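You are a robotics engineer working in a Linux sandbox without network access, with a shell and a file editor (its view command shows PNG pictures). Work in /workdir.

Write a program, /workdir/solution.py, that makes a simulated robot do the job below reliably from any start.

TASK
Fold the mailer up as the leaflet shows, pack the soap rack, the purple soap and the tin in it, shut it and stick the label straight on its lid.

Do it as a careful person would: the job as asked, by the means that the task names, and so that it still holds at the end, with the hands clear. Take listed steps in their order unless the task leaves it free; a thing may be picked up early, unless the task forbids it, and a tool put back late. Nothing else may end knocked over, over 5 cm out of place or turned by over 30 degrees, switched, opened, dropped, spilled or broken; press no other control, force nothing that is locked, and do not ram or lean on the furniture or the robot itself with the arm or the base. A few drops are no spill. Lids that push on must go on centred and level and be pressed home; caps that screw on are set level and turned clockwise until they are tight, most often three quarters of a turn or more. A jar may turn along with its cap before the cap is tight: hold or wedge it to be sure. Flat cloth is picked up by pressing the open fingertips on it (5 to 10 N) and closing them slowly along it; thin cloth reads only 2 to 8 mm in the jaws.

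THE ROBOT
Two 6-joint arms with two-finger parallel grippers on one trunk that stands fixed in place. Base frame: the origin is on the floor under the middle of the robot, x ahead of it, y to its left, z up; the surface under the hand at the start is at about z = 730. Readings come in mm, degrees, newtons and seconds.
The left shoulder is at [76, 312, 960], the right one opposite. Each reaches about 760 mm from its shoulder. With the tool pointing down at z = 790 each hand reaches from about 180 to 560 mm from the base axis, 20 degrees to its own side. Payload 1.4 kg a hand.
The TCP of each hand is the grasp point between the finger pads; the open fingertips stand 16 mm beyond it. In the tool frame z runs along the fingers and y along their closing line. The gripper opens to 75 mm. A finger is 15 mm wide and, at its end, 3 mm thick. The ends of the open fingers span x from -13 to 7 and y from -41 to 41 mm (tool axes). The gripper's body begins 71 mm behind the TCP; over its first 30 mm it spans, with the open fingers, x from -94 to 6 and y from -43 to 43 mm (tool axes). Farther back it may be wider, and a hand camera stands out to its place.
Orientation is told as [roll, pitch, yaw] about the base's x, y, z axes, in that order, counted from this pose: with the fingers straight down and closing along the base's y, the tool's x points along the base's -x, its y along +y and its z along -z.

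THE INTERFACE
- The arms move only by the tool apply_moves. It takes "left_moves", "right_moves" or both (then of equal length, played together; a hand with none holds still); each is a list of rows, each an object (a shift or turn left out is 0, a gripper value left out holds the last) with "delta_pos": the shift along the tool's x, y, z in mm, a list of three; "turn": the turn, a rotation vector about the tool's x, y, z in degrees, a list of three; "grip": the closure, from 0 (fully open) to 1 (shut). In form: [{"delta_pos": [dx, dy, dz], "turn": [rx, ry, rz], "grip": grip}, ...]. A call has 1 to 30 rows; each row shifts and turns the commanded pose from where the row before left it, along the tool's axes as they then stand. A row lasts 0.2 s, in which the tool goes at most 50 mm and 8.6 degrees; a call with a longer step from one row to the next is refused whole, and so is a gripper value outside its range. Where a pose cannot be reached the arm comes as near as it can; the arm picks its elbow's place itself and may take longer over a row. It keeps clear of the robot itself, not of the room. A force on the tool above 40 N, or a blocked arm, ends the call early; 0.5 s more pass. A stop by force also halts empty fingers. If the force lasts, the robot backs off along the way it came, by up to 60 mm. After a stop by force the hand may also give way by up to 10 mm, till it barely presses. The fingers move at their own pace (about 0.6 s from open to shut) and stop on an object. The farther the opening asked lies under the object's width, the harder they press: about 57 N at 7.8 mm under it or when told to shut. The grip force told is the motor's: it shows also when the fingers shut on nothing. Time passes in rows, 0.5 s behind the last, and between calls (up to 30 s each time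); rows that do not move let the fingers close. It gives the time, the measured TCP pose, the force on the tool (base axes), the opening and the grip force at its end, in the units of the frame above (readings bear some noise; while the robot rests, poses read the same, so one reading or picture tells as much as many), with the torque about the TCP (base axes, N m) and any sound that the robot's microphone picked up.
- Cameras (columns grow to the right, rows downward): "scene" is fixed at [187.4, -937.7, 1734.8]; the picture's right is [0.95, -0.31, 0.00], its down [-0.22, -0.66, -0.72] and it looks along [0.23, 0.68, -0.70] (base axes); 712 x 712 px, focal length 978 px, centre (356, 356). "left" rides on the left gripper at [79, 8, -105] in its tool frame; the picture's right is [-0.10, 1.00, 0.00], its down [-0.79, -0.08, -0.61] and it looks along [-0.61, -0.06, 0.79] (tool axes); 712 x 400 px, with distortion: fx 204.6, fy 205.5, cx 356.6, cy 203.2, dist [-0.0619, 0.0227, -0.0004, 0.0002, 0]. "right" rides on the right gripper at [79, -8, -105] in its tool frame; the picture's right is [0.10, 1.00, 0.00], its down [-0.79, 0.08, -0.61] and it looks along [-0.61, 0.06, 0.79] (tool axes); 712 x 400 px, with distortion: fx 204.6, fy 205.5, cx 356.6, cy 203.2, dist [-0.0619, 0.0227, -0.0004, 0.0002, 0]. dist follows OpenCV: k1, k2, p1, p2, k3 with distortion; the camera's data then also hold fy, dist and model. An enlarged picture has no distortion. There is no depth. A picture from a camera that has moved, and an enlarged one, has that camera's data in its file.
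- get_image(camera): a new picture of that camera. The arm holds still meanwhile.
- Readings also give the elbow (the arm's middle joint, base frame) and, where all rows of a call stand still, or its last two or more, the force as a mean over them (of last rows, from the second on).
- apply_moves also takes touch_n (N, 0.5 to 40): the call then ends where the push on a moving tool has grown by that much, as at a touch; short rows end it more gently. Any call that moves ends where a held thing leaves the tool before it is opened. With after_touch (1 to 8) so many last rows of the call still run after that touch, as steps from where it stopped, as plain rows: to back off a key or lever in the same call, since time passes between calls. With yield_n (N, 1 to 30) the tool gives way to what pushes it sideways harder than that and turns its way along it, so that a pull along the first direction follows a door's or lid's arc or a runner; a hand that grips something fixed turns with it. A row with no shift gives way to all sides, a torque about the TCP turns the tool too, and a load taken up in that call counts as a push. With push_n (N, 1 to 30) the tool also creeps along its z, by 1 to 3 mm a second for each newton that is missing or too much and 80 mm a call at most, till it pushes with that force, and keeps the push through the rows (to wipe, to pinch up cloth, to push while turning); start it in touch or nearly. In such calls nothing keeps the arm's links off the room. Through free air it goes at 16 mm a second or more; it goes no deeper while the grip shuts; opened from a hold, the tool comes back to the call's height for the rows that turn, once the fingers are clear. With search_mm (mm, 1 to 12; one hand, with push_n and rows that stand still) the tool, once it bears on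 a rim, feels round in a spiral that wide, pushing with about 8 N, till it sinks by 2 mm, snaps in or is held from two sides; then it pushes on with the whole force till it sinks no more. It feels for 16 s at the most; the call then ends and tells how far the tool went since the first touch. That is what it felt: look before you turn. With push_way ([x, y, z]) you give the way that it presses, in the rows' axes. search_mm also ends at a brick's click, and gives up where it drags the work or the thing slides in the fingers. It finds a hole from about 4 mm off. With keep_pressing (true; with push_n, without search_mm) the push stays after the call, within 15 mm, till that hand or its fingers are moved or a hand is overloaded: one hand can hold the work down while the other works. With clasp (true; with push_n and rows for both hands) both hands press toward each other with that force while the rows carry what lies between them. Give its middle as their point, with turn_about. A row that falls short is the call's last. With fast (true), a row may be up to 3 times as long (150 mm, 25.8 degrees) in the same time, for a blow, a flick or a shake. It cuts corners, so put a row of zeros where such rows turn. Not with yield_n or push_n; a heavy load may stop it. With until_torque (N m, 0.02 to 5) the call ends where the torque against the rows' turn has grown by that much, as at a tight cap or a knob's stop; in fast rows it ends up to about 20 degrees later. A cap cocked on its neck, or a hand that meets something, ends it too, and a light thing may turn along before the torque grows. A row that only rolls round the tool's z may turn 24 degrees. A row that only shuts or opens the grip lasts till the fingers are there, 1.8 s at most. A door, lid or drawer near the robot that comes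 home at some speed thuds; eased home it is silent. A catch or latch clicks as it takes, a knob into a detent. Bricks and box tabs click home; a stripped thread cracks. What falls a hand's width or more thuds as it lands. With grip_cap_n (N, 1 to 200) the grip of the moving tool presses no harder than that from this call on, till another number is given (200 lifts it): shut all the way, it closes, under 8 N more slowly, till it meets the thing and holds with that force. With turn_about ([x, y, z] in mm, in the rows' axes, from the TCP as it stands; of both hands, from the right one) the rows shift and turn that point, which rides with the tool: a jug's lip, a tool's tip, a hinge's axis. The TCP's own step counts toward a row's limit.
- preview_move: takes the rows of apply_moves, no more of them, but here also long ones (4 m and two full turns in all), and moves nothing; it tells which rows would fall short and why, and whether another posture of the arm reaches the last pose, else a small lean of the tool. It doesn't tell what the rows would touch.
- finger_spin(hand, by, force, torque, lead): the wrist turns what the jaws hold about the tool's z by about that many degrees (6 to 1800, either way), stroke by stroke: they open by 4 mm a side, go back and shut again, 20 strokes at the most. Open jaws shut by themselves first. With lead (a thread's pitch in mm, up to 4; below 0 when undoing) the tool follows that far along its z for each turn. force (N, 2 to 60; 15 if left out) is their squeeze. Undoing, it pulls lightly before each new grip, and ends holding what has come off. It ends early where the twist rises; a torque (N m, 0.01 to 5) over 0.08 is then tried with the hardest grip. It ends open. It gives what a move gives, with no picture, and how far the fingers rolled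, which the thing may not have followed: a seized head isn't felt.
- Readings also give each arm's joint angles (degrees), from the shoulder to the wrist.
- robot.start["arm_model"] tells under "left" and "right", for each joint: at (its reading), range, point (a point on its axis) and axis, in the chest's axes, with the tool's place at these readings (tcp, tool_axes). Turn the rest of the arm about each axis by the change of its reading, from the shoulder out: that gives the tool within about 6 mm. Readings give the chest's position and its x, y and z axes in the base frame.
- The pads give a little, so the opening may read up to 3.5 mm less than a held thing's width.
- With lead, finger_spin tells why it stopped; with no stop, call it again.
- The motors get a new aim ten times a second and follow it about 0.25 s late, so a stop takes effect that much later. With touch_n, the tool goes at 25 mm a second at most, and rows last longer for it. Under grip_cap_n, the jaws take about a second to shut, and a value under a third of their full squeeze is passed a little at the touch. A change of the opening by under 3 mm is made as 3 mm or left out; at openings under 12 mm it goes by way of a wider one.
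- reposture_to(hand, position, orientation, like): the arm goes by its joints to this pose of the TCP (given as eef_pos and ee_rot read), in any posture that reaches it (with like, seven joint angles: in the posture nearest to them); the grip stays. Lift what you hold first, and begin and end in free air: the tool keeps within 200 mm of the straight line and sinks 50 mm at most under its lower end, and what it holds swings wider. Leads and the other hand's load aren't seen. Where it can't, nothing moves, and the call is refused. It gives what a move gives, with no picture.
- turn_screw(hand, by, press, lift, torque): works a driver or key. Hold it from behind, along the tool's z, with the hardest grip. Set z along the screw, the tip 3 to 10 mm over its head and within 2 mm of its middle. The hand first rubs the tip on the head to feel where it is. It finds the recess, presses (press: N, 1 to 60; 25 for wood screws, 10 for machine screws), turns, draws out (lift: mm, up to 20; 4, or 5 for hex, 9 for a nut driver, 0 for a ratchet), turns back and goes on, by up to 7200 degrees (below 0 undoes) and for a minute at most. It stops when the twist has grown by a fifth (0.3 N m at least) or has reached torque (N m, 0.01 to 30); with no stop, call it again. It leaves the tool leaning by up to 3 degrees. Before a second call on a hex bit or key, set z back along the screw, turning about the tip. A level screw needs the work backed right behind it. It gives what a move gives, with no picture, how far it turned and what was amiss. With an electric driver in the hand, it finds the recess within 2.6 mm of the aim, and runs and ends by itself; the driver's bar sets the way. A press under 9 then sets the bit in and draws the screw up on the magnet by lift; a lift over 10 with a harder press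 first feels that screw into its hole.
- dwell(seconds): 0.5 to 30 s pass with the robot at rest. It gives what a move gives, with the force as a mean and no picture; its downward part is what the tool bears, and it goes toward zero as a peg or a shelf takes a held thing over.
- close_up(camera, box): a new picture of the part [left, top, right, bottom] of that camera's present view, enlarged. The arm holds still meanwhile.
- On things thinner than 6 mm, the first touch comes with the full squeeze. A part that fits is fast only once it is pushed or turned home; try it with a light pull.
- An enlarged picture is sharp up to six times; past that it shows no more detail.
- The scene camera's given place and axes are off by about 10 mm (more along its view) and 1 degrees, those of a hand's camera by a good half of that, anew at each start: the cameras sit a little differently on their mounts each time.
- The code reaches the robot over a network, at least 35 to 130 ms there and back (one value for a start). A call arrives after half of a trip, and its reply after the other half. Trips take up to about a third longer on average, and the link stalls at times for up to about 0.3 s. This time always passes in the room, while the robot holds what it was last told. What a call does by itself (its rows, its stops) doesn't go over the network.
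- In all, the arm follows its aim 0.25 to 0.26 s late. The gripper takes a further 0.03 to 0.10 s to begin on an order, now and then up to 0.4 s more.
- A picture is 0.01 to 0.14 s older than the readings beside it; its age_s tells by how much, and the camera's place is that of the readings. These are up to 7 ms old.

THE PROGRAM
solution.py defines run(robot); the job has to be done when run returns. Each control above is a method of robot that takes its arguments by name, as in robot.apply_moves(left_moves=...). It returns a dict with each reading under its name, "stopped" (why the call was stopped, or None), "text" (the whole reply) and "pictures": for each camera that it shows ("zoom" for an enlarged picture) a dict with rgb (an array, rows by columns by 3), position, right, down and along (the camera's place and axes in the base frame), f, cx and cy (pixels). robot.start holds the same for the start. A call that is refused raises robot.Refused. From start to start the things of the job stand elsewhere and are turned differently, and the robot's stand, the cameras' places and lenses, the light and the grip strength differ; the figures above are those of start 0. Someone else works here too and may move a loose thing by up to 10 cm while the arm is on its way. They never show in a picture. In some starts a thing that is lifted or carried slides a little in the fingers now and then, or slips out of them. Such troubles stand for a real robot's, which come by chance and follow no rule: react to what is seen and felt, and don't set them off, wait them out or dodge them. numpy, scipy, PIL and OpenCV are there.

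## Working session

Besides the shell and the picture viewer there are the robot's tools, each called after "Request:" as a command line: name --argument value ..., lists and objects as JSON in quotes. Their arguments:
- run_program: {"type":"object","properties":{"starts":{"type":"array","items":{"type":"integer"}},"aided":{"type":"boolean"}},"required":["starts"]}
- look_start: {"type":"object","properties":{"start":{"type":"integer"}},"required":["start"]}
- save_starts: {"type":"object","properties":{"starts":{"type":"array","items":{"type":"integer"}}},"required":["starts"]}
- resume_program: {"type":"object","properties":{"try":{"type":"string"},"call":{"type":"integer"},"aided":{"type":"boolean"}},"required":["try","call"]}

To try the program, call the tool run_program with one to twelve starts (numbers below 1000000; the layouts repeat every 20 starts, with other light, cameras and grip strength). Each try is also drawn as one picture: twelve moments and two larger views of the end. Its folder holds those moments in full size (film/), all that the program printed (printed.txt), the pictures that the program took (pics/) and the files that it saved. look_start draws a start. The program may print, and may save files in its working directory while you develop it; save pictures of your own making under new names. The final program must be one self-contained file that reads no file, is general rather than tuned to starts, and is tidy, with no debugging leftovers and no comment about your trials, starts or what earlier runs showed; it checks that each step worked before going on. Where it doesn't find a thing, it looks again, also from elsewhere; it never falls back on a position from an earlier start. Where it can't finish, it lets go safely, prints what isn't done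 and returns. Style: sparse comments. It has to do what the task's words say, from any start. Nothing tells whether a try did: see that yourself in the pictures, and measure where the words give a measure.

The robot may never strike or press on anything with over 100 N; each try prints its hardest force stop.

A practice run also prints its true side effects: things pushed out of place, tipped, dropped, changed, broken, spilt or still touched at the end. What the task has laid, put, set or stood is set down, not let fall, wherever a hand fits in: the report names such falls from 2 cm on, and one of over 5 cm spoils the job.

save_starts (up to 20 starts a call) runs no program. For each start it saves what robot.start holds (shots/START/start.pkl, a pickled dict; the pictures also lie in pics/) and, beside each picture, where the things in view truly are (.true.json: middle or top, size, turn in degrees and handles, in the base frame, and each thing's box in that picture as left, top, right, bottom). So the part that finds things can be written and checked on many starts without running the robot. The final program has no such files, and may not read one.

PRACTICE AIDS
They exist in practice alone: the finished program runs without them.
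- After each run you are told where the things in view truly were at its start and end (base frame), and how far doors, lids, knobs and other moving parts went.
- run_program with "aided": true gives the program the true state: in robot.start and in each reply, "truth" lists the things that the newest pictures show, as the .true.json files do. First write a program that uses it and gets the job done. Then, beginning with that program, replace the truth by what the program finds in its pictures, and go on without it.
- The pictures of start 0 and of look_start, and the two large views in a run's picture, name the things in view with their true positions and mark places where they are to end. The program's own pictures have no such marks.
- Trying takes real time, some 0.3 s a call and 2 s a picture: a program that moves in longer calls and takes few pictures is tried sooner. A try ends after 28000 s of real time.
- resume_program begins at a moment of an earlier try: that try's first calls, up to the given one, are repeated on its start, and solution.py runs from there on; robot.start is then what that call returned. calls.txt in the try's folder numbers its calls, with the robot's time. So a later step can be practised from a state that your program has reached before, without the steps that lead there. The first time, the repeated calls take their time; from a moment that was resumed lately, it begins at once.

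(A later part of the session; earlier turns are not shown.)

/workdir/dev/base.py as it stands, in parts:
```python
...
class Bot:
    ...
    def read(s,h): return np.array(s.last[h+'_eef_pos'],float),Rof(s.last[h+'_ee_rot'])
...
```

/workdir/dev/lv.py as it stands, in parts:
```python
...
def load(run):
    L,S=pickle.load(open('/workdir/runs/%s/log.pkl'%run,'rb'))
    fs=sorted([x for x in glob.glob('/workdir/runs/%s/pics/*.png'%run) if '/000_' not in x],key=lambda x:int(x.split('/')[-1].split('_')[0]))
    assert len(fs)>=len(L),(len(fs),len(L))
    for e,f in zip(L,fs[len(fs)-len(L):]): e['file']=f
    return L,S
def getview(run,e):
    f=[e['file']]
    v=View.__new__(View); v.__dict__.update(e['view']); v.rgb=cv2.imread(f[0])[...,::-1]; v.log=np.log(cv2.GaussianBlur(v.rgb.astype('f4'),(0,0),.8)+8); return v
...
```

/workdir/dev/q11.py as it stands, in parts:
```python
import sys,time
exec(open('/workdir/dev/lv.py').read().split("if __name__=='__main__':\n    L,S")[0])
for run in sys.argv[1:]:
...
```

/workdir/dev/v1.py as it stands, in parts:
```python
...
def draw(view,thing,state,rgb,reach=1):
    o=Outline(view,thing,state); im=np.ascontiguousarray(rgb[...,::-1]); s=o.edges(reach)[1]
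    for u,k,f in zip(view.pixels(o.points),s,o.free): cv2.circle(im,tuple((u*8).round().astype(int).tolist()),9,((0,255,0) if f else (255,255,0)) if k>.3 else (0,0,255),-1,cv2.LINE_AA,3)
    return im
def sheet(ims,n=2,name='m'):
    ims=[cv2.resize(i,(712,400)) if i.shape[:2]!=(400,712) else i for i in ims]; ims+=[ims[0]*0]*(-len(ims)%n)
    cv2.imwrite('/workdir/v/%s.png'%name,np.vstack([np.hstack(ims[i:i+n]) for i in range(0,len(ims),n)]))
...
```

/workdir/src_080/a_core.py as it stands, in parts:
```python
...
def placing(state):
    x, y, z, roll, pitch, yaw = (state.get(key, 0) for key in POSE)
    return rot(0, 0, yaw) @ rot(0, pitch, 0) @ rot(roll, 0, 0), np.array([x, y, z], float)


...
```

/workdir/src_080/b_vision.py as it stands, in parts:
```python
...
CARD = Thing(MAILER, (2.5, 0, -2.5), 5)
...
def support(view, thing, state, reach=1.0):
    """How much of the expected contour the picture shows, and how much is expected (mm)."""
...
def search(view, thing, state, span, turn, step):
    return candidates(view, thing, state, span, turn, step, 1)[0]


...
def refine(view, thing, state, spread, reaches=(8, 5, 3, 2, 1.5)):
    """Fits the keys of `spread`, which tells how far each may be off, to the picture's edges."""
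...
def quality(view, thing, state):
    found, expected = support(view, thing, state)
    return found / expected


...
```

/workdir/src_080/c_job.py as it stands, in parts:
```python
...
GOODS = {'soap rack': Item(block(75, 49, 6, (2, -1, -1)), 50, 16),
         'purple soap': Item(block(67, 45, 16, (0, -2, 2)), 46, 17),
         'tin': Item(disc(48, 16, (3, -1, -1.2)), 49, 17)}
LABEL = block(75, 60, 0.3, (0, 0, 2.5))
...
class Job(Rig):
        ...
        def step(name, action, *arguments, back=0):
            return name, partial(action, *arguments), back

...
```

```bash
cd /workdir && for s in 26 25; do echo == $s; grep -E "^23\." runs/080_start$s/trace.txt | cut -c1-190; done; for s in 9 10 24 28 31 34 36 37 38 39; do grep -E "^23\." runs/080_start$s/trace.txt | grep -E "pack:(119[0-9]|120[0-9])" | sed -n 7,9p | cut -c1-170; done
```

```text
== 26
23.377 find:821 396,37,-15 t0 TF69 LW93 L-37 l@[-25 214 182] e[-1 3 3] w75.1 f[-7 0 -3] soa[72. 245. 20.] y9 t0
23.380 pack:1199 396,37,-15 t0 TF69 LW93 L-37 l@[61 237 85] e[-1 1 0] w70.0 f[-10 -1 0] soa[72. 245. 20.] y9 t0
23.381 pack:1200 396,37,-15 t0 LW93 L-37 l@[57 236 34] e[-5 -1 -3] w70.0 f[0 0 1] soa[72. 245. 20.] y9 t0
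23.382 pack:1200 396,37,-15 t0 TF69 LW93 L-37 l@[67 237 40] e[4 1 3] w70.0 f[-2 -1 -2] soa[72. 245. 20.] y9 t0
23.383 pack:1200 396,37,-15 t0 TF69 LW93 L-37 l@[65 237 38] e[3 1 2] w70.0 f[6 -1 0] soa[72. 245. 20.] y9 t0
23.385 pack:1202 396,37,-15 t0 LW93 L-37 l@[58 234 12] e[-4 -2 -3] w70.0 f[0 -1 3] soa[72. 245. 20.] y9 t0
23.386 pack:1203 396,37,-15 t0 LW93 L-37 l@[67 238 21] e[5 1 6] w49.3 f[4 0 -2] soa[74. 246. 20.] y9 t0
23.387 pack:1205 396,37,-15 t0 TF69 LW93 L-37 l@[62 237 75] e[0 0 1] w49.3 f[-1 0 -4] soa[70. 246. 74.] y8 t1
23.388 pack:1206 396,37,-15 t0 LW93 L-37 l@[-19 151 107] e[-5 1 -6] w49.3 f[6 0 -1] soa[-16. 157. 103.] y-2 t13
23.389 pack:1207 389,15,-17 t0 TF69 LW93 L-36 l@[3 -4 97] e[-2 -3 -1] w49.3 f[-5 4 1] soa[5. 25. 91.] y-1 t14
23.391 pack:1214 389,15,-17 t0 LW93 L-36 RT95 l@[3 1 86] e[-4 1 -4] w49.3 f[-1 -1 3] soa[4. 29. 81.] y0 t13
23.392 pack:1214 389,15,-17 t0 TF69 LW93 L-36 l@[8 2 91] e[1 2 0] w49.3 f[-1 1 -4] soa[9. 30. 84.] y1 t14
23.393 pack:1214 389,15,-17 t0 TF69 LW93 L-36 l@[9 -1 93] e[2 -1 1] w49.3 f[5 -4 -2] soa[11. 29. 86.] y1 t15
23.394 pack:1215 389,15,-17 t0 LW93 L-36 RT95 l@[5 2 64] e[-2 2 0] w49.3 f[-5 4 1] soa[6. 31. 58.] y0 t14
23.395 pack:1215 393,14,-18 t6 LW92 L-36 RI85 l@[11 -4 43] e[3 -4 3] w49.3 f[-4 4 1] soa[7. 25. 39.] y2 t8
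23.396 pack:1215 398,12,-17 t10 BW88 L-45 RI85 l@[18 -4 27] e[11 -4 9] w49.3 f[-5 3 5] soa[10. 26. 24.] y1 t4
23.397 pack:1215 397,12,-17 t5 BW87 L-55 RI85 l@[15 -4 20] e[7 -3 8] w49.3 f[-3 0 8] soa[8. 28. 18.] y1 t2
23.398 pack:1215 395,15,-19 t3 BW87 RI85 l@[11 -2 15] e[3 -2 3] w49.3 f[-1 -2 7] soa[6. 28. 13.] y3 t3
23.399 pack:1215 395,15,-19 t3 BW87 RI85 l@[11 -2 15] e[3 -2 3] w49.3 f[-6 3 7] soa[6. 28. 13.] y3 t3
23.400 pack:1216 395,15,-19 t2 BW86 L-63 RI85 l@[11 -1 13] e[4 -1 8] w49.3 f[-6 3 12] soa[6. 28. 12.] y2 t2
23.401 pack:1223 396,19,-21 t1 BW86 RI85 l@[9 -1 8] e[2 0 2] w57.1 f[0 0 2] soa[6. 27. 12.] y1 t1
23.402 pack:1224 386,28,-21 t0 LW79 L-37 RT95 l@[-41 0 117] e[-2 0 -1] w57.1 f[4 -3 -2] soa[5. 26. 11.] y2 t0
23.403 look:789 386,28,-21 t0 TF69 LW79 L-37 l@[-32 91 228] e[-2 1 3] w0.0 f[-6 3 -4] soa[5. 26. 11.] y2 t0
== 25
23.377 find:821 399,46,-14 t0 TF68 LI86 LT94 L-36 l@[-19 213 182] e[3 2 2] w74.9 f[-7 1 -2] soa[75. 235. 20.] y11 t0
23.380 pack:1199 399,46,-14 t0 TF68 LI86 LT94 L-36 l@[68 226 86] e[0 1 1] w69.8 f[-10 -2 -1] soa[75. 235. 20.] y11 t0
23.381 pack:1200 399,46,-14 t0 LI86 LT94 L-36 l@[65 225 33] e[-2 0 -4] w69.8 f[1 -1 1] soa[75. 235. 20.] y11 t0
23.382 pack:1200 399,46,-14 t0 TF68 LI86 LT94 L-36 l@[72 226 43] e[4 1 6] w69.8 f[10 0 -1] soa[75. 235. 20.] y11 t0
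23.383 pack:1200 399,46,-14 t0 TF68 LI86 LT94 L-36 l@[67 225 37] e[0 0 0] w69.8 f[-3 -2 3] soa[75. 235. 20.] y11 t0
23.385 pack:1202 399,46,-14 t0 LI86 LT94 L-36 l@[67 225 14] e[0 0 -1] w69.8 f[2 -1 2] soa[75. 235. 20.] y11 t0
23.386 pack:1203 399,46,-14 t0 LI86 LT94 L-36 l@[66 225 12] e[-1 0 -3] w49.5 f[0 -1 5] soa[69. 234. 20.] y11 t0
23.387 pack:1205 399,46,-14 t0 TF68 LI86 LT94 L-36 l@[71 226 78] e[3 1 3] w49.5 f[0 0 -3] soa[73. 237. 85.] y11 t1
23.388 pack:1206 399,46,-14 t0 LI86 LT94 L-36 l@[-15 151 112] e[-1 1 -1] w49.5 f[6 1 -1] soa[-18. 157. 117.] y-1 t13
23.389 pack:1207 399,46,-14 t0 TF68 LI86 LT94 L-36 RI85 RT94 l@[5 -2 99] e[-1 -1 1] w49.5 f[-6 3 1] soa[0. 2. 102.] y-2 t14
23.391 pack:1214 399,46,-14 t0 LI86 LT94 L-36 RI85 RT94 l@[3 -1 91] e[-4 -1 0] w49.5 f[0 0 4] soa[-1. 3. 94.] y-2 t14
23.392 pack:1214 399,46,-14 t0 LI86 LT94 L-36 RT94 l@[6 1 90] e[0 1 -1] w49.5 f[-4 4 1] soa[2. 5. 93.] y-1 t14
23.393 pack:1214 399,46,-14 t0 TF68 LI86 LT94 L-36 RT94 l@[10 0 93] e[2 0 1] w49.5 f[-3 4 1] soa[6. 6. 96.] y0 t15
23.394 pack:1215 399,46,-14 t0 LI86 LT94 L-36 RI85 RT94 l@[7 0 64] e[0 0 1] w49.5 f[-5 2 1] soa[3. 5. 67.] y-1 t13
23.395 pack:1215 402,46,-15 t0 LI86 LT94 RI85 RT94 l@[11 -2 42] e[3 -2 1] w49.5 f[-5 3 2] soa[5. 2. 46.] y0 t7
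23.396 pack:1215 402,46,-15 t0 LI86 LT94 RI85 l@[5 0 15] e[-2 0 -3] w49.5 f[-5 3 1] soa[-0. 5. 19.] y0 t0
23.397 pack:1215 402,46,-15 t0 LI86 LT94 RI85 l@[7 0 12] e[0 0 0] w49.5 f[-4 2 2] soa[1. 4. 17.] y0 t0
23.398 pack:1216 402,46,-15 t0 LI86 RI85 l@[8 -1 6] e[1 -1 1] w49.5 f[-5 3 3] soa[2. 5. 11.] y0 t1
23.399 pack:1223 402,46,-15 t0 LI86 LT94 RI85 l@[8 1 7] e[1 1 1] w56.6 f[0 -1 -4] soa[2. 5. 11.] y0 t0
23.400 pack:1224 402,46,-15 t0 LI86 LT94 L-36 RT94 l@[-35 1 119] e[4 1 1] w56.6 f[4 -3 -1] soa[1. 7. 11.] y1 t0
23.401 look:789 402,46,-15 t0 TF68 LI86 LT94 L-36 l@[-29 90 228] e[0 0 3] w0.0 f[-6 2 -2] soa[1. 7. 11.] y1 t0
23.385 pack:1205 387,45,-12 t0 TF67 LI88 L-36 l@[86 253 75] e[3 3 0] w49.6 f[-1 0 -4] soa[93. 259. 82.] y19 t1
23.386 pack:1206 387,45,-12 t0 LI88 L-36 l@[-16 152 110] e[-1 2 -3] w49.6 f[6 0 0] soa[-14. 157. 114.] y-1 t13
23.387 pack:1207 385,36,-13 t0 LI88 L-36 RT84 l@[3 -2 95] e[-3 -2 -2] w49.6 f[-6 3 2] soa[2. 11. 99.] y-1 t13
23.387 pack:1206 395,50,-13 t0 LI86 LT93 LW86 L-37 l@[-18 152 109] e[-3 2 -3] w49.4 f[6 0 -1] soa[-19. 157. 112.] y-1 t13
23.388 pack:1207 395,50,-13 t0 TF70 LI86 LT93 LW86 L-37 RI85 RT95 l@[2 -2 96] e[-4 -2 -2] w49.4 f[-6 5 0] soa[-0. 2. 98.] y-1 t14
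23.388 pack:1205 404,46,-13 t0 TF70 LI85 LT94 L-37 l@[75 235 74] e[-3 2 -1] w49.6 f[-1 0 -2] soa[82. 241. 77.] y10 t1
23.389 pack:1206 404,46,-13 t0 LI85 LT94 L-37 l@[-19 152 110] e[-4 2 -3] w49.6 f[6 0 -2] soa[-17. 157. 111.] y-1 t13
23.390 pack:1207 404,46,-13 t0 TF70 LI85 LT94 L-37 RI88 RW94 l@[3 1 94] e[-3 1 -4] w49.6 f[-5 3 0] soa[0. 3. 95.] y-2 t13
23.385 pack:1205 398,48,-13 t0 TF70 LI85 LT94 LW87 L-38 l@[84 229 75] e[-1 1 0] w49.5 f[-1 0 -3] soa[93. 234. 79.] y14 t1
23.386 pack:1206 398,48,-13 t0 LI85 LT94 LW87 L-38 l@[-16 152 111] e[-2 2 -2] w49.5 f[6 -1 -1] soa[-12. 154. 111.] y-1 t14
23.387 pack:1207 399,48,-14 t0 TF70 LI85 LT94 LW87 L-38 RI85 RT95 RW93 l@[6 0 95] e[0 0 -3] w49.5 f[-4 4 2] soa[7. 2. 96.] y0 t14
23.379 pack:1206 391,48,-12 t0 LW92 L-36 l@[-16 152 111] e[-2 2 -2] w49.5 f[6 -1 0] soa[-14. 156. 111.] y-1 t13
23.380 pack:1207 392,48,-13 t0 TF70 LW92 L-36 l@[4 -3 95] e[-1 -3 -3] w49.5 f[-5 4 1] soa[2. -1. 95.] y-1 t13
23.392 pack:1205 397,46,-13 t0 TF69 LI87 LT93 L-36 l@[84 246 76] e[-2 3 1] w49.7 f[0 -1 -3] soa[87. 251. 80.] y16 t1
23.393 pack:1206 397,46,-13 t0 LI87 LT93 L-36 l@[-20 153 110] e[-6 3 -3] w49.7 f[6 -1 -1] soa[-21. 156. 112.] y-1 t13
23.394 pack:1207 397,46,-13 t0 TF69 LI87 LT93 L-36 RI85 RT95 RW94 l@[3 0 94] e[-2 0 -4] w49.7 f[-5 3 1] soa[1. 2. 95.] y-2 t14
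23.381 pack:1205 403,36,-16 t0 TF69 LI87 LT92 LW94 L-36 l@[61 229 73] e[-3 0 -2] w49.5 f[-2 0 -4] soa[64. 238. 78.] y12 t1
23.382 pack:1206 403,36,-16 t0 LI87 LT92 LW94 L-36 l@[-18 150 109] e[-4 0 -4] w49.5 f[6 0 -1] soa[-19. 154. 110.] y-1 t13
23.383 pack:1207 403,36,-16 t0 TF69 LI87 LT92 LW94 L-36 RI86 RT94 RW93 l@[3 -3 95] e[-3 -3 -3] w49.5 f[-5 4 1] soa[2. -0. 95.] y-2 t14
23.402 pack:1206 393,35,-17 t0 L-35 l@[-17 154 111] e[-2 3 -2] w49.7 f[6 -1 -2] soa[-24. 158. 112.] y1 t13
23.403 pack:1207 393,35,-17 t0 TF66 L-35 RI86 RT94 RW92 l@[5 -3 95] e[0 -3 -2] w49.7 f[-4 3 2] soa[-1. -0. 96.] y0 t14
23.386 pack:1205 387,43,-14 t0 TF68 L-36 l@[92 243 76] e[-2 2 1] w49.4 f[-1 -1 -5] soa[95. 249. 80.] y10 t1
23.387 pack:1206 387,43,-14 t0 L-36 l@[-18 151 112] e[-4 1 -1] w49.4 f[6 0 -1] soa[-21. 155. 112.] y-1 t14
23.388 pack:1207 387,43,-14 t0 TF68 L-36 l@[4 0 96] e[-2 0 -2] w49.4 f[-6 5 1] soa[-1. 3. 95.] y-1 t14
```

```bash
cd /workdir && cat dev/lv.py; ls runs/080_start26 | head; ls runs/080_start26/pics | head -8; ls runs/080_start26/pics | wc -l
```

```text
"""python3 dev/lv.py RUN n1 n2 ... : draw logged fits"""
exec(open('/workdir/dev/v1.py').read().split("if __name__")[0]); exec(open('/workdir/src/c_job.py').read())
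import glob
def load(run):
    L,S=pickle.load(open('/workdir/runs/%s/log.pkl'%run,'rb'))
    fs=sorted([x for x in glob.glob('/workdir/runs/%s/pics/*.png'%run) if '/000_' not in x],key=lambda x:int(x.split('/')[-1].split('_')[0]))
    assert len(fs)>=len(L),(len(fs),len(L))
    for e,f in zip(L,fs[len(fs)-len(L):]): e['file']=f
    return L,S
def getview(run,e):
    f=[e['file']]
    v=View.__new__(View); v.__dict__.update(e['view']); v.rgb=cv2.imread(f[0])[...,::-1]; v.log=np.log(cv2.GaussianBlur(v.rgb.astype('f4'),(0,0),.8)+8); return v
if __name__=='__main__':
    L,S=load(sys.argv[1]); ims=[]; import os; os.path.exists('/workdir/v/m.png') and os.remove('/workdir/v/m.png')
    if len(sys.argv)==2: print([(e['n'],e['by']) for e in L]); print(S[max(S)]['job']['edge'],{h:a['errors'] for h,a in S[max(S)]['arms'].items()})
    for n in map(int,sys.argv[2:]):
        e=[e for e in L if e['n']==n][0]; v=getview(sys.argv[1],e); ims.append(draw(v,CARD,e['out'][0] if 'out' in e else e['box'],v.rgb))
    if ims: sheet(ims)
calls.txt
film
film.png
log.pkl
pics
printed.txt
solution.py
trace.txt
000_left.json
000_left.png
000_right.json
000_right.png
000_scene.json
000_scene.png
004_left.json
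004_left.png
128
```

```bash
cd /workdir && cat dev/v1.py | head -40; cat > dev/st1.py <<'E'
exec(open('/workdir/dev/lv.py').read().split("if __name__")[0].replace('SPLIT',''))
E
python3 - <<'E'
import re
s=open('/workdir/dev/lv.py').read()
i=s.rindex("if __name__=='__main__':")
open('/workdir/dev/lvl.py','w').write(s[:i])
E
cat > dev/st1.py <<'E'
exec(open('/workdir/dev/lvl.py').read())
import time
for d in sorted(glob.glob('/workdir/runs/080_start*')):
    run=d.split('/')[-1]; L,S=load(run); out=[]
    for k,e in enumerate(L):
        if e['by']!='still_there': continue
        v=getview(run,e); step=e['step']
        prev=L[k-1]
        if 'pack' in step and prev['by']=='find':
            thing=GOODS[step[12:]].top; v0=getview(run,prev); st=refine(v0,thing,prev['state'],{'x':20,'y':20,'z':1,'yaw':20}); tag=step[12:15]
        else: thing=CARD; st=e['box']; tag='box' if 'pack' in step else 'blank'
        t=time.time()
        f=refine(v,thing,search(v,thing,st,30,6,3),{'x':10,'y':10,'yaw':4},(5,3,2))
        fo,ex=support(v,thing,f,2)
        out.append('%s(%+.0f,%+.0f,%+.0f q%.2f)'%(tag,f['x']-st['x'],f['y']-st['y'],f['yaw']-st['yaw'],fo/ex))
    print(run,*out,'%.2f'%(time.time()-t))
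E
python3 dev/st1.py
```

```text
import pickle,time,sys
exec(open('/workdir/src/a_core.py').read()); exec(open('/workdir/src/b_vision.py').read())
np.set_printoptions(suppress=True,linewidth=200,precision=2)
def draw(view,thing,state,rgb,reach=1):
    o=Outline(view,thing,state); im=np.ascontiguousarray(rgb[...,::-1]); s=o.edges(reach)[1]
    for u,k,f in zip(view.pixels(o.points),s,o.free): cv2.circle(im,tuple((u*8).round().astype(int).tolist()),9,((0,255,0) if f else (255,255,0)) if k>.3 else (0,0,255),-1,cv2.LINE_AA,3)
    return im
def sheet(ims,n=2,name='m'):
    ims=[cv2.resize(i,(712,400)) if i.shape[:2]!=(400,712) else i for i in ims]; ims+=[ims[0]*0]*(-len(ims)%n)
    cv2.imwrite('/workdir/v/%s.png'%name,np.vstack([np.hstack(ims[i:i+n]) for i in range(0,len(ims),n)]))
if __name__=='__main__':
  P=np.load('/workdir/dev/poses.npy')
  for s in (1,12,19):
    L=pickle.load(open('/workdir/runs/004_start%d/e2.pkl'%s,'rb'))[1:]; sight=[]; ims=[]
    true=dict(x=P[s,0],y=P[s,1],yaw=np.degrees(P[s,2]),z=TABLE)
    for r in L:
        h=list(r['pictures'])[0]; arm=Arm(h,r['state']); v=View(arm,r['pictures'][h]); t=time.process_time()
        st=search(v,CARD,true,40,8,8); t1=time.process_time()
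        st=refine(v,CARD,st,dict(x=60,y=60,z=40,roll=10,pitch=10,yaw=15),(20,14,8,5,3,2,1.5)); f,e=support(v,CARD,st)
        print(h[0],'%.2f/%d'%(f/e,e),end=' ')
        if f/e>.5: sight.append((v,st))
        ims.append(draw(v,CARD,st,r['pictures'][h]['rgb']))
    print('t',t1-t,time.process_time()-t1); t=time.process_time()
    E,b,rms=calibrate(sight,true); print(E,'\n',{k:round(b[k]-true[k],2) for k in b},rms,time.process_time()-t)
    if s==1: sheet(ims[:6])
080_start10 blank(-0,+3,+0 q0.90) soa(+5,+2,+2 q0.97) box(-2,-3,+1 q0.80) pur(-0,+1,+4 q0.85) box(+3,-3,+1 q0.81) tin(-7,-0,-6 q0.83) box(+3,-3,+0 q0.79) 0.14
080_start24 blank(-6,+0,+0 q0.91) soa(+4,+5,-3 q0.91) box(-4,-1,+1 q0.81) pur(+2,+1,+4 q0.87) box(+1,-2,+1 q0.79) tin(-1,-1,+6 q0.71) box(+1,-1,+1 q0.79) 0.12
080_start25 blank(-4,+0,+0 q0.89) soa(-8,-5,+4 q0.87) box(-3,-3,+1 q0.71) pur(+2,+1,+4 q0.81) box(+2,-3,+1 q0.69) tin(+6,-3,-6 q0.59) box(+2,-2,+1 q0.70) 0.14
080_start26 blank(-3,-1,+0 q0.86) soa(+4,+5,+4 q0.92) box(-11,-25,-0 q0.75) pur(-0,+1,+4 q0.87) box(+1,-4,+1 q0.71) tin(-2,+0,+6 q0.98) box(+1,-4,+1 q0.75) 0.12
080_start28 blank(-5,-4,+0 q0.87) 0.14
080_start31 blank(-5,-3,+0 q0.90) soa(+3,+4,+2 q0.96) box(-7,-1,+1 q0.76) pur(+1,-2,-3 q0.97) box(+0,-3,+1 q0.79) tin(+10,+0,+6 q0.47) box(+1,-3,+1 q0.81) 0.11
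080_start34 blank(-6,-3,+1 q0.81) soa(+4,+2,+2 q0.96) box(-4,-2,+1 q0.77) pur(+0,-1,-4 q0.95) box(+1,-3,+1 q0.77) tin(-1,-3,-6 q0.71) box(+1,-3,+1 q0.76) 0.13
080_start36 blank(+2,-4,-0 q0.87) soa(+4,+6,+3 q0.93) box(-4,-2,+1 q0.75) pur(+2,-2,+4 q0.93) box(+1,-3,+1 q0.78) tin(-1,-1,+6 q0.75) box(+1,-3,+0 q0.79) 0.12
080_start37 blank(-1,-2,-0 q0.90) soa(+3,+5,+4 q0.73) box(-4,-4,+1 q0.72) pur(+1,-1,-3 q0.92) box(+2,-3,+1 q0.72) tin(-5,-0,+6 q0.89) box(+1,-3,+1 q0.71) 0.11
080_start38 blank(+5,-0,-1 q0.81) soa(+6,+0,+2 q0.97) box(+0,-4,+0 q0.72) pur(+1,+0,+4 q0.87) box(+3,-3,+1 q0.73) tin(+3,-2,+6 q0.52) box(+2,-2,+1 q0.74) 0.12
080_start39 blank(-3,-4,-0 q0.88) soa(+6,+5,+4 q0.92) box(-1,-4,+1 q0.78) pur(+0,+0,-4 q0.82) box(+1,-4,+1 q0.79) tin(+5,-3,-6 q0.54) box(+2,-5,+1 q0.79) 0.11
080_start9 blank(+0,-1,-0 q0.87) soa(+3,+4,+3 q0.96) box(-5,-12,+0 q0.69) pur(+1,+0,+4 q0.85) box(+1,-4,+1 q0.71) tin(-1,-2,+6 q0.81) box(+1,-4,+1 q0.69) 0.13
```

```bash
cd /workdir && for d in runs/080_start*; do echo "$d $(grep 'in hand' $d/printed.txt | tail -1) | $(grep -E '^30\.' $d/trace.txt | grep -o 'lab\[.*' | sed -n '1p;4p' | tr '\n' ' ') | $(grep -E '^3[123]\.' $d/trace.txt | grep -o 'lab\[.*' | tail -1)"; done; grep -E "^30\." runs/080_start10/trace.txt | cut -c1-170
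```

```text
runs/080_start10   in hand [ 19. -11. 113.] y0 t43 true [ 19. -14. 110.] y1 t42 | lab[16. -27. 103.] y-1 t42 lab[13. -24. 95.] y0 t37  | lab[3. -24. 70.] y1 t3
runs/080_start24   in hand [  6. -19. 114.] y3 t49 true [  5. -15. 116.] y1 t51 | lab[12. -18. 112.] y-2 t51 lab[13. -20. 100.] y-2 t48  | lab[-1. -22. 70.] y-2 t3
runs/080_start25   in hand [ 14. -11. 114.] y-1 t42 true [ 13. -13. 112.] y-1 t42 | lab[11. -26. 107.] y0 t42 lab[9. -25. 90.] y0 t26  | lab[1. -25. 70.] y0 t3
runs/080_start26   in hand [ 11. -15. 115.] y-1 t42 true [ 11. -16. 114.] y-1 t42 | lab[12. -24. 107.] y0 t41 lab[10. -21. 91.] y0 t29  | lab[2. -22. 70.] y1 t2
runs/080_start28  |  | 
runs/080_start31   in hand [ 18.  -7. 113.] y0 t43 true [ 18. -13. 106.] y1 t42 | lab[15. -30. 97.] y0 t42 lab[14. -26. 92.] y1 t34  | lab[5. -28. 70.] y1 t3
runs/080_start34   in hand [ 22. -12. 113.] y-2 t43 true [ 21. -18. 106.] y0 t42 | lab[12. -31. 99.] y1 t42 lab[13. -29. 91.] y2 t30  | lab[2. -29. 70.] y2 t3
runs/080_start36   in hand [ 17. -14. 115.] y-2 t42 true [ 17. -15. 111.] y0 t42 | lab[10. -24. 104.] y1 t41 lab[10. -21. 94.] y2 t36  | lab[-0. -23. 70.] y2 t3
runs/080_start37   in hand [ 17. -11. 114.] y-2 t43 true [ 17. -14. 108.] y0 t42 | lab[15. -29. 101.] y1 t42 lab[14. -25. 92.] y2 t33  | lab[3. -26. 70.] y2 t3
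runs/080_start38   in hand [ 14. -17. 115.] y0 t41 true [ 14. -16. 116.] y0 t42 | lab[11. -21. 105.] y0 t42 lab[8. -17. 96.] y0 t40  | lab[-1. -18. 70.] y0 t2
runs/080_start39   in hand [ 18. -11. 113.] y-2 t42 true [ 18. -18. 107.] y0 t42 | lab[10. -29. 101.] y1 t42 lab[12. -28. 93.] y1 t33  | lab[3. -30. 70.] y2 t3
runs/080_start9   in hand [ 20. -12. 117.] y-1 t42 true [ 20. -16. 112.] y0 t41 | lab[8. -29. 99.] y1 t42 lab[11. -26. 94.] y1 t36  | lab[1. -28. 70.] y0 t3
30.512 lay_lab:1321 385,54,-13 t0 L91 RI85 RT94 r@[-14 -29 131] e[5 -2 0] w0.0 f[3 10 -1] lab[16. -27. 103.] y-1 t42
30.513 lay_lab:1321 385,54,-13 t0 LT94 L91 RI85 RT94 r@[-18 -27 129] e[1 0 -1] w0.0 f[2 10 -2] lab[11. -24. 102.] y0 t42
30.514 lay_lab:1324 385,54,-13 t0 L91 RI85 RT94 r@[-19 -28 117] e[0 0 -2] w0.0 f[-1 -2 3] lab[13. -25. 94.] y0 t36
30.515 lay_lab:1324 385,54,-13 t0 L91 RI85 RT94 r@[-19 -28 118] e[0 -1 0] w0.0 f[-1 -9 0] lab[13. -24. 95.] y0 t37
30.516 lay_lab:1324 385,54,-13 t0 L91 RI85 RT94 r@[-26 -27 109] e[0 1 0] w0.0 f[0 1 3] lab[9. -24. 90.] y0 t27
30.517 lay_lab:1324 385,54,-13 t0 L90 RI85 RT94 r@[-30 -27 99] e[1 1 0] w0.0 f[2 0 3] lab[5. -23. 85.] y0 t18
30.518 lay_lab:1324 385,54,-14 t0 L90 RI85 RT94 r@[-33 -27 88] e[2 0 -1] w0.0 f[1 -2 2] lab[4. -24. 79.] y1 t4
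30.519 lay_lab:1324 383,54,-13 t0 L90 RI85 RT94 r@[-34 -28 89] e[0 0 1] w0.0 f[3 8 -2] lab[4. -24. 79.] y0 t1
30.520 lay_lab:1324 382,54,-13 t0 L90 RI85 RT94 r@[-35 -29 87] e[1 -1 3] w0.0 f[0 -5 4] lab[4. -24. 79.] y0 t1
30.521 lay_lab:1324 382,55,-13 t0 L90 RI85 RT94 r@[-36 -28 87] e[0 0 3] w0.0 f[0 -10 2] lab[5. -25. 79.] y0 t1
30.522 lay_lab:1325 382,55,-13 t0 LT94 L90 RI85 RT94 l@[34 82 128] e[2 3 -4] w0.0 f[0 -1 2] lab[5. -25. 79.] y0 t1
30.523 dab:1340 382,55,-14 t0 LT94 L90 RI85 RT94 l@[22 -21 93] e[0 -1 -2] w0.0 f[0 1 2] lab[4. -25. 79.] y1 t1
30.524 dab:1340 382,55,-14 t0 LT94 L90 RI85 RT94 l@[23 -20 94] e[1 1 -2] w0.0 f[7 -3 -1] lab[4. -25. 79.] y1 t1
30.525 dab:1340 382,55,-14 t0 LT94 L90 RI85 RT94 l@[22 -21 95] e[0 0 0] w0.0 f[8 -4 -1] lab[4. -25. 79.] y1 t1
30.526 dab:1341 382,55,-13 t0 L90 RI85 RT94 l@[21 -19 73] e[-1 2 2] w0.0 f[1 -1 9] lab[4. -25. 79.] y0 t1
30.527 lay_lab:1327 381,55,-14 t0 LT94 L90 RI85 RT94 r@[-34 -26 90] e[2 2 6] w11.0 f[-2 -7 0] lab[4. -24. 77.] y1 t1
30.528 lay_lab:1328 381,55,-14 t0 LT94 L92 RI85 RT94 r@[-74 -26 95] e[3 2 3] w11.0 f[1 -1 -4] lab[3. -24. 71.] y1 t3
30.529 lay_lab:1330 381,55,-14 t0 LI86 LT94 L91 RT94 l@[22 79 128] e[0 0 -3] w0.0 f[-1 0 -4] lab[3. -24. 71.] y1 t3
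30.530 lay_lab:1332 381,55,-14 t0 LI86 LT94 L91 RT94 r@[-80 -126 145] e[1 1 2] w0.0 f[1 6 -2] lab[3. -24. 71.] y1 t3
30.531 lay_lab:1333 381,55,-14 t0 LI86 LT94 L91 r@[16 -389 223] e[0 1 3] w0.0 f[6 0 3] lab[3. -24. 71.] y1 t3
```

```bash
cd /workdir && cat > dev/lb3.py <<'E'
exec(open('/workdir/dev/lvl.py').read())
ims=[]
for d in sorted(glob.glob('/workdir/runs/080_start*')):
    run=d.split('/')[-1]; L,S=load(run)
    es=[e for e in L if e['by']=='bring_label']
    if not es: continue
    e=es[-1]; v=getview(run,e); J=S[30]['job']; lab=J['label']; box=J['box']
    import re
    true=np.array(re.findall(r'true \[(.*?)\]',open(d+'/printed.txt').read())[-1].split(),float)
    R,p=placing(box); out=[]
    for sz,sp in ((3,5),(10,5),(30,5),(30,15)):
        st=lab
        for _ in range(2): st=refine(v,LABEL,st,{'x':10,'y':10,'z':sz,'yaw':10,'pitch':sp,'roll':3})
        out.append('%s p%.0f q%.2f'%(((placing(st)[1]-p)@R-true).round(),st['pitch'],quality(v,LABEL,st)))
    print(run,((placing(lab)[1]-p)@R-true).round(),'|',*out,'cam',((v.p-p)@R).round())
    ims.append(draw(v,LABEL,lab,v.rgb))
sheet(ims[:4])
E
python3 dev/lb3.py
```

```text
080_start10 [0. 3. 3.] | [-0.  2.  3.] p43 q0.95 [-0.  1.  1.] p42 q0.94 [-0.  1.  1.] p42 q0.94 [-0.  1.  1.] p42 q0.94 cam [ 56. 174. 320.]
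080_start24 [ 1. -4. -2.] | [ 1. -4. -2.] p50 q1.00 [ 1. -3. -1.] p51 q1.00 [ 1. -3. -1.] p51 q1.00 [ 1. -2. -0.] p51 q1.00 cam [ 52. 159. 316.]
080_start25 [1. 2. 2.] | [1. 2. 2.] p42 q0.94 [1. 1. 1.] p41 q0.94 [1. 1. 1.] p41 q0.94 [1. 1. 1.] p41 q0.94 cam [ 43. 170. 322.]
080_start26 [-0.  1.  1.] | [-0.  1.  0.] p42 q0.93 [-0.  0. -1.] p41 q0.94 [-0. -0. -1.] p41 q0.94 [-0. -0. -1.] p41 q0.94 cam [ 48. 172. 330.]
080_start31 [0. 6. 7.] | [0. 5. 6.] p43 q0.95 [-0.  2.  2.] p42 q0.98 [-1.  0.  1.] p42 q0.97 [-1. -0.  0.] p42 q0.97 cam [ 41. 168. 313.]
080_start34 [1. 6. 7.] | [1. 5. 6.] p43 q0.97 [1. 3. 3.] p42 q0.99 [1. 3. 2.] p42 q0.99 [1. 2. 2.] p42 q0.99 cam [ 53. 168. 320.]
080_start36 [0. 1. 4.] | [ 0. -0.  3.] p42 q0.94 [-0. -2.  1.] p42 q0.94 [-0. -2.  0.] p42 q0.93 [-0. -2.  0.] p42 q0.93 cam [ 44. 170. 316.]
080_start37 [-0.  3.  6.] | [-0.  2.  5.] p43 q0.95 [-1. -1.  1.] p42 q0.96 [-1. -2.  0.] p42 q0.97 [-1. -2.  0.] p42 q0.97 cam [ 45. 165. 317.]
080_start38 [-0. -1. -1.] | [-0. -1. -1.] p41 q0.94 [-0. -1. -1.] p41 q0.94 [ 0. -0. -1.] p41 q0.94 [-0. -1. -1.] p41 q0.94 cam [ 45. 175. 315.]
080_start39 [0. 7. 6.] | [0. 6. 6.] p43 q0.96 [-0.  4.  3.] p42 q0.94 [-0.  3.  2.] p42 q0.95 [-0.  2.  2.] p41 q0.95 cam [ 43. 178. 324.]
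080_start9 [0. 4. 5.] | [-0.  3.  4.] p42 q0.98 [-0.  1.  1.] p41 q0.99 [-1.  0.  1.] p41 q1.00 [-1. -0.  0.] p41 q1.00 cam [ 43. 169. 313.]
```

View /workdir/v/m.png

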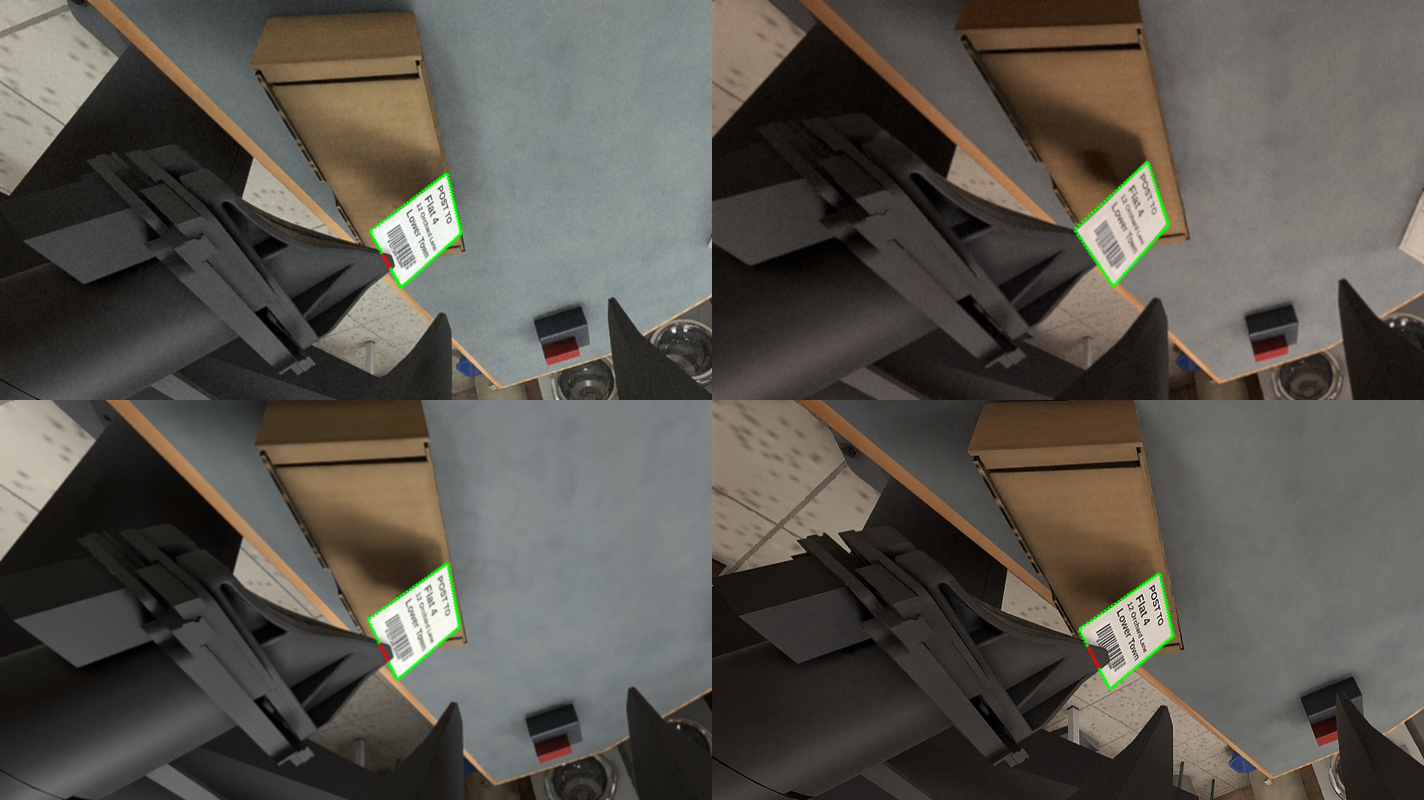

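```bash
cd /workdir && python3 - <<'E'
import json
for c in ('scene','right'):
    for t in json.load(open(f'shots/9/pics/000_{c}.true.json'))['things']:
        if 'label' in t['name'] or 'feed' in t['name']: print(c,t)
E
cat > dev/lb4.py <<'E'
exec(open('/workdir/dev/lvl.py').read())
ims=[]
for run in ('080_start9','080_start10'):
    L,S=load(run)
    es=[e for e in L if e['by']=='find' and e['step']=='taking the label']
    for e in es[:2]: ims.append(np.ascontiguousarray(getview(run,e).rgb[...,::-1]))
sheet(ims)
E
python3 dev/lb4.py; ls runs/080_start9/film runs/061*/pics | head -60
```

```text
scene {'name': 'label', 'centre': [453.0, -390.0, 806.0], 'size': [60.0, 75.0, 0.0], 'yaw': -90.0, 'tilt': 0, 'foot_top_z': [805.0, 806.0]}
scene {'name': 'label feeder', 'centre': [490.0, -390.0, 767.0], 'size': [100.0, 100.0, 75.0], 'yaw': -90.0, 'tilt': 0, 'foot_top_z': [730.0, 805.0], 'box': [518, 582, 548, 616]}
right {'name': 'label', 'centre': [453.0, -390.0, 806.0], 'size': [60.0, 75.0, 0.0], 'yaw': -90.0, 'tilt': 0, 'foot_top_z': [805.0, 806.0], 'box': [363, 202, 397, 233]}
right {'name': 'label feeder', 'centre': [490.0, -390.0, 767.0], 'size': [100.0, 100.0, 75.0], 'yaw': -90.0, 'tilt': 0, 'foot_top_z': [730.0, 805.0], 'box': [352, 190, 402, 239]}
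runs/061_start1/pics:
460_scene.json
460_scene.png
461_zoom.json
461_zoom.png
467_scene.json
467_scene.png
468_zoom.json
468_zoom.png
473_left.json
473_left.png
474_zoom.json
474_zoom.png
475_scene.json
475_scene.png
476_zoom.json
476_zoom.png

runs/080_start9/film:
00_0s.png
01_34s.png
02_77s.png
03_104s.png
04_152s.png
05_214s.png
06_298s.png
07_410s.png
08_570s.png
09_666s.png
10_780s.png
11_906s.png
```

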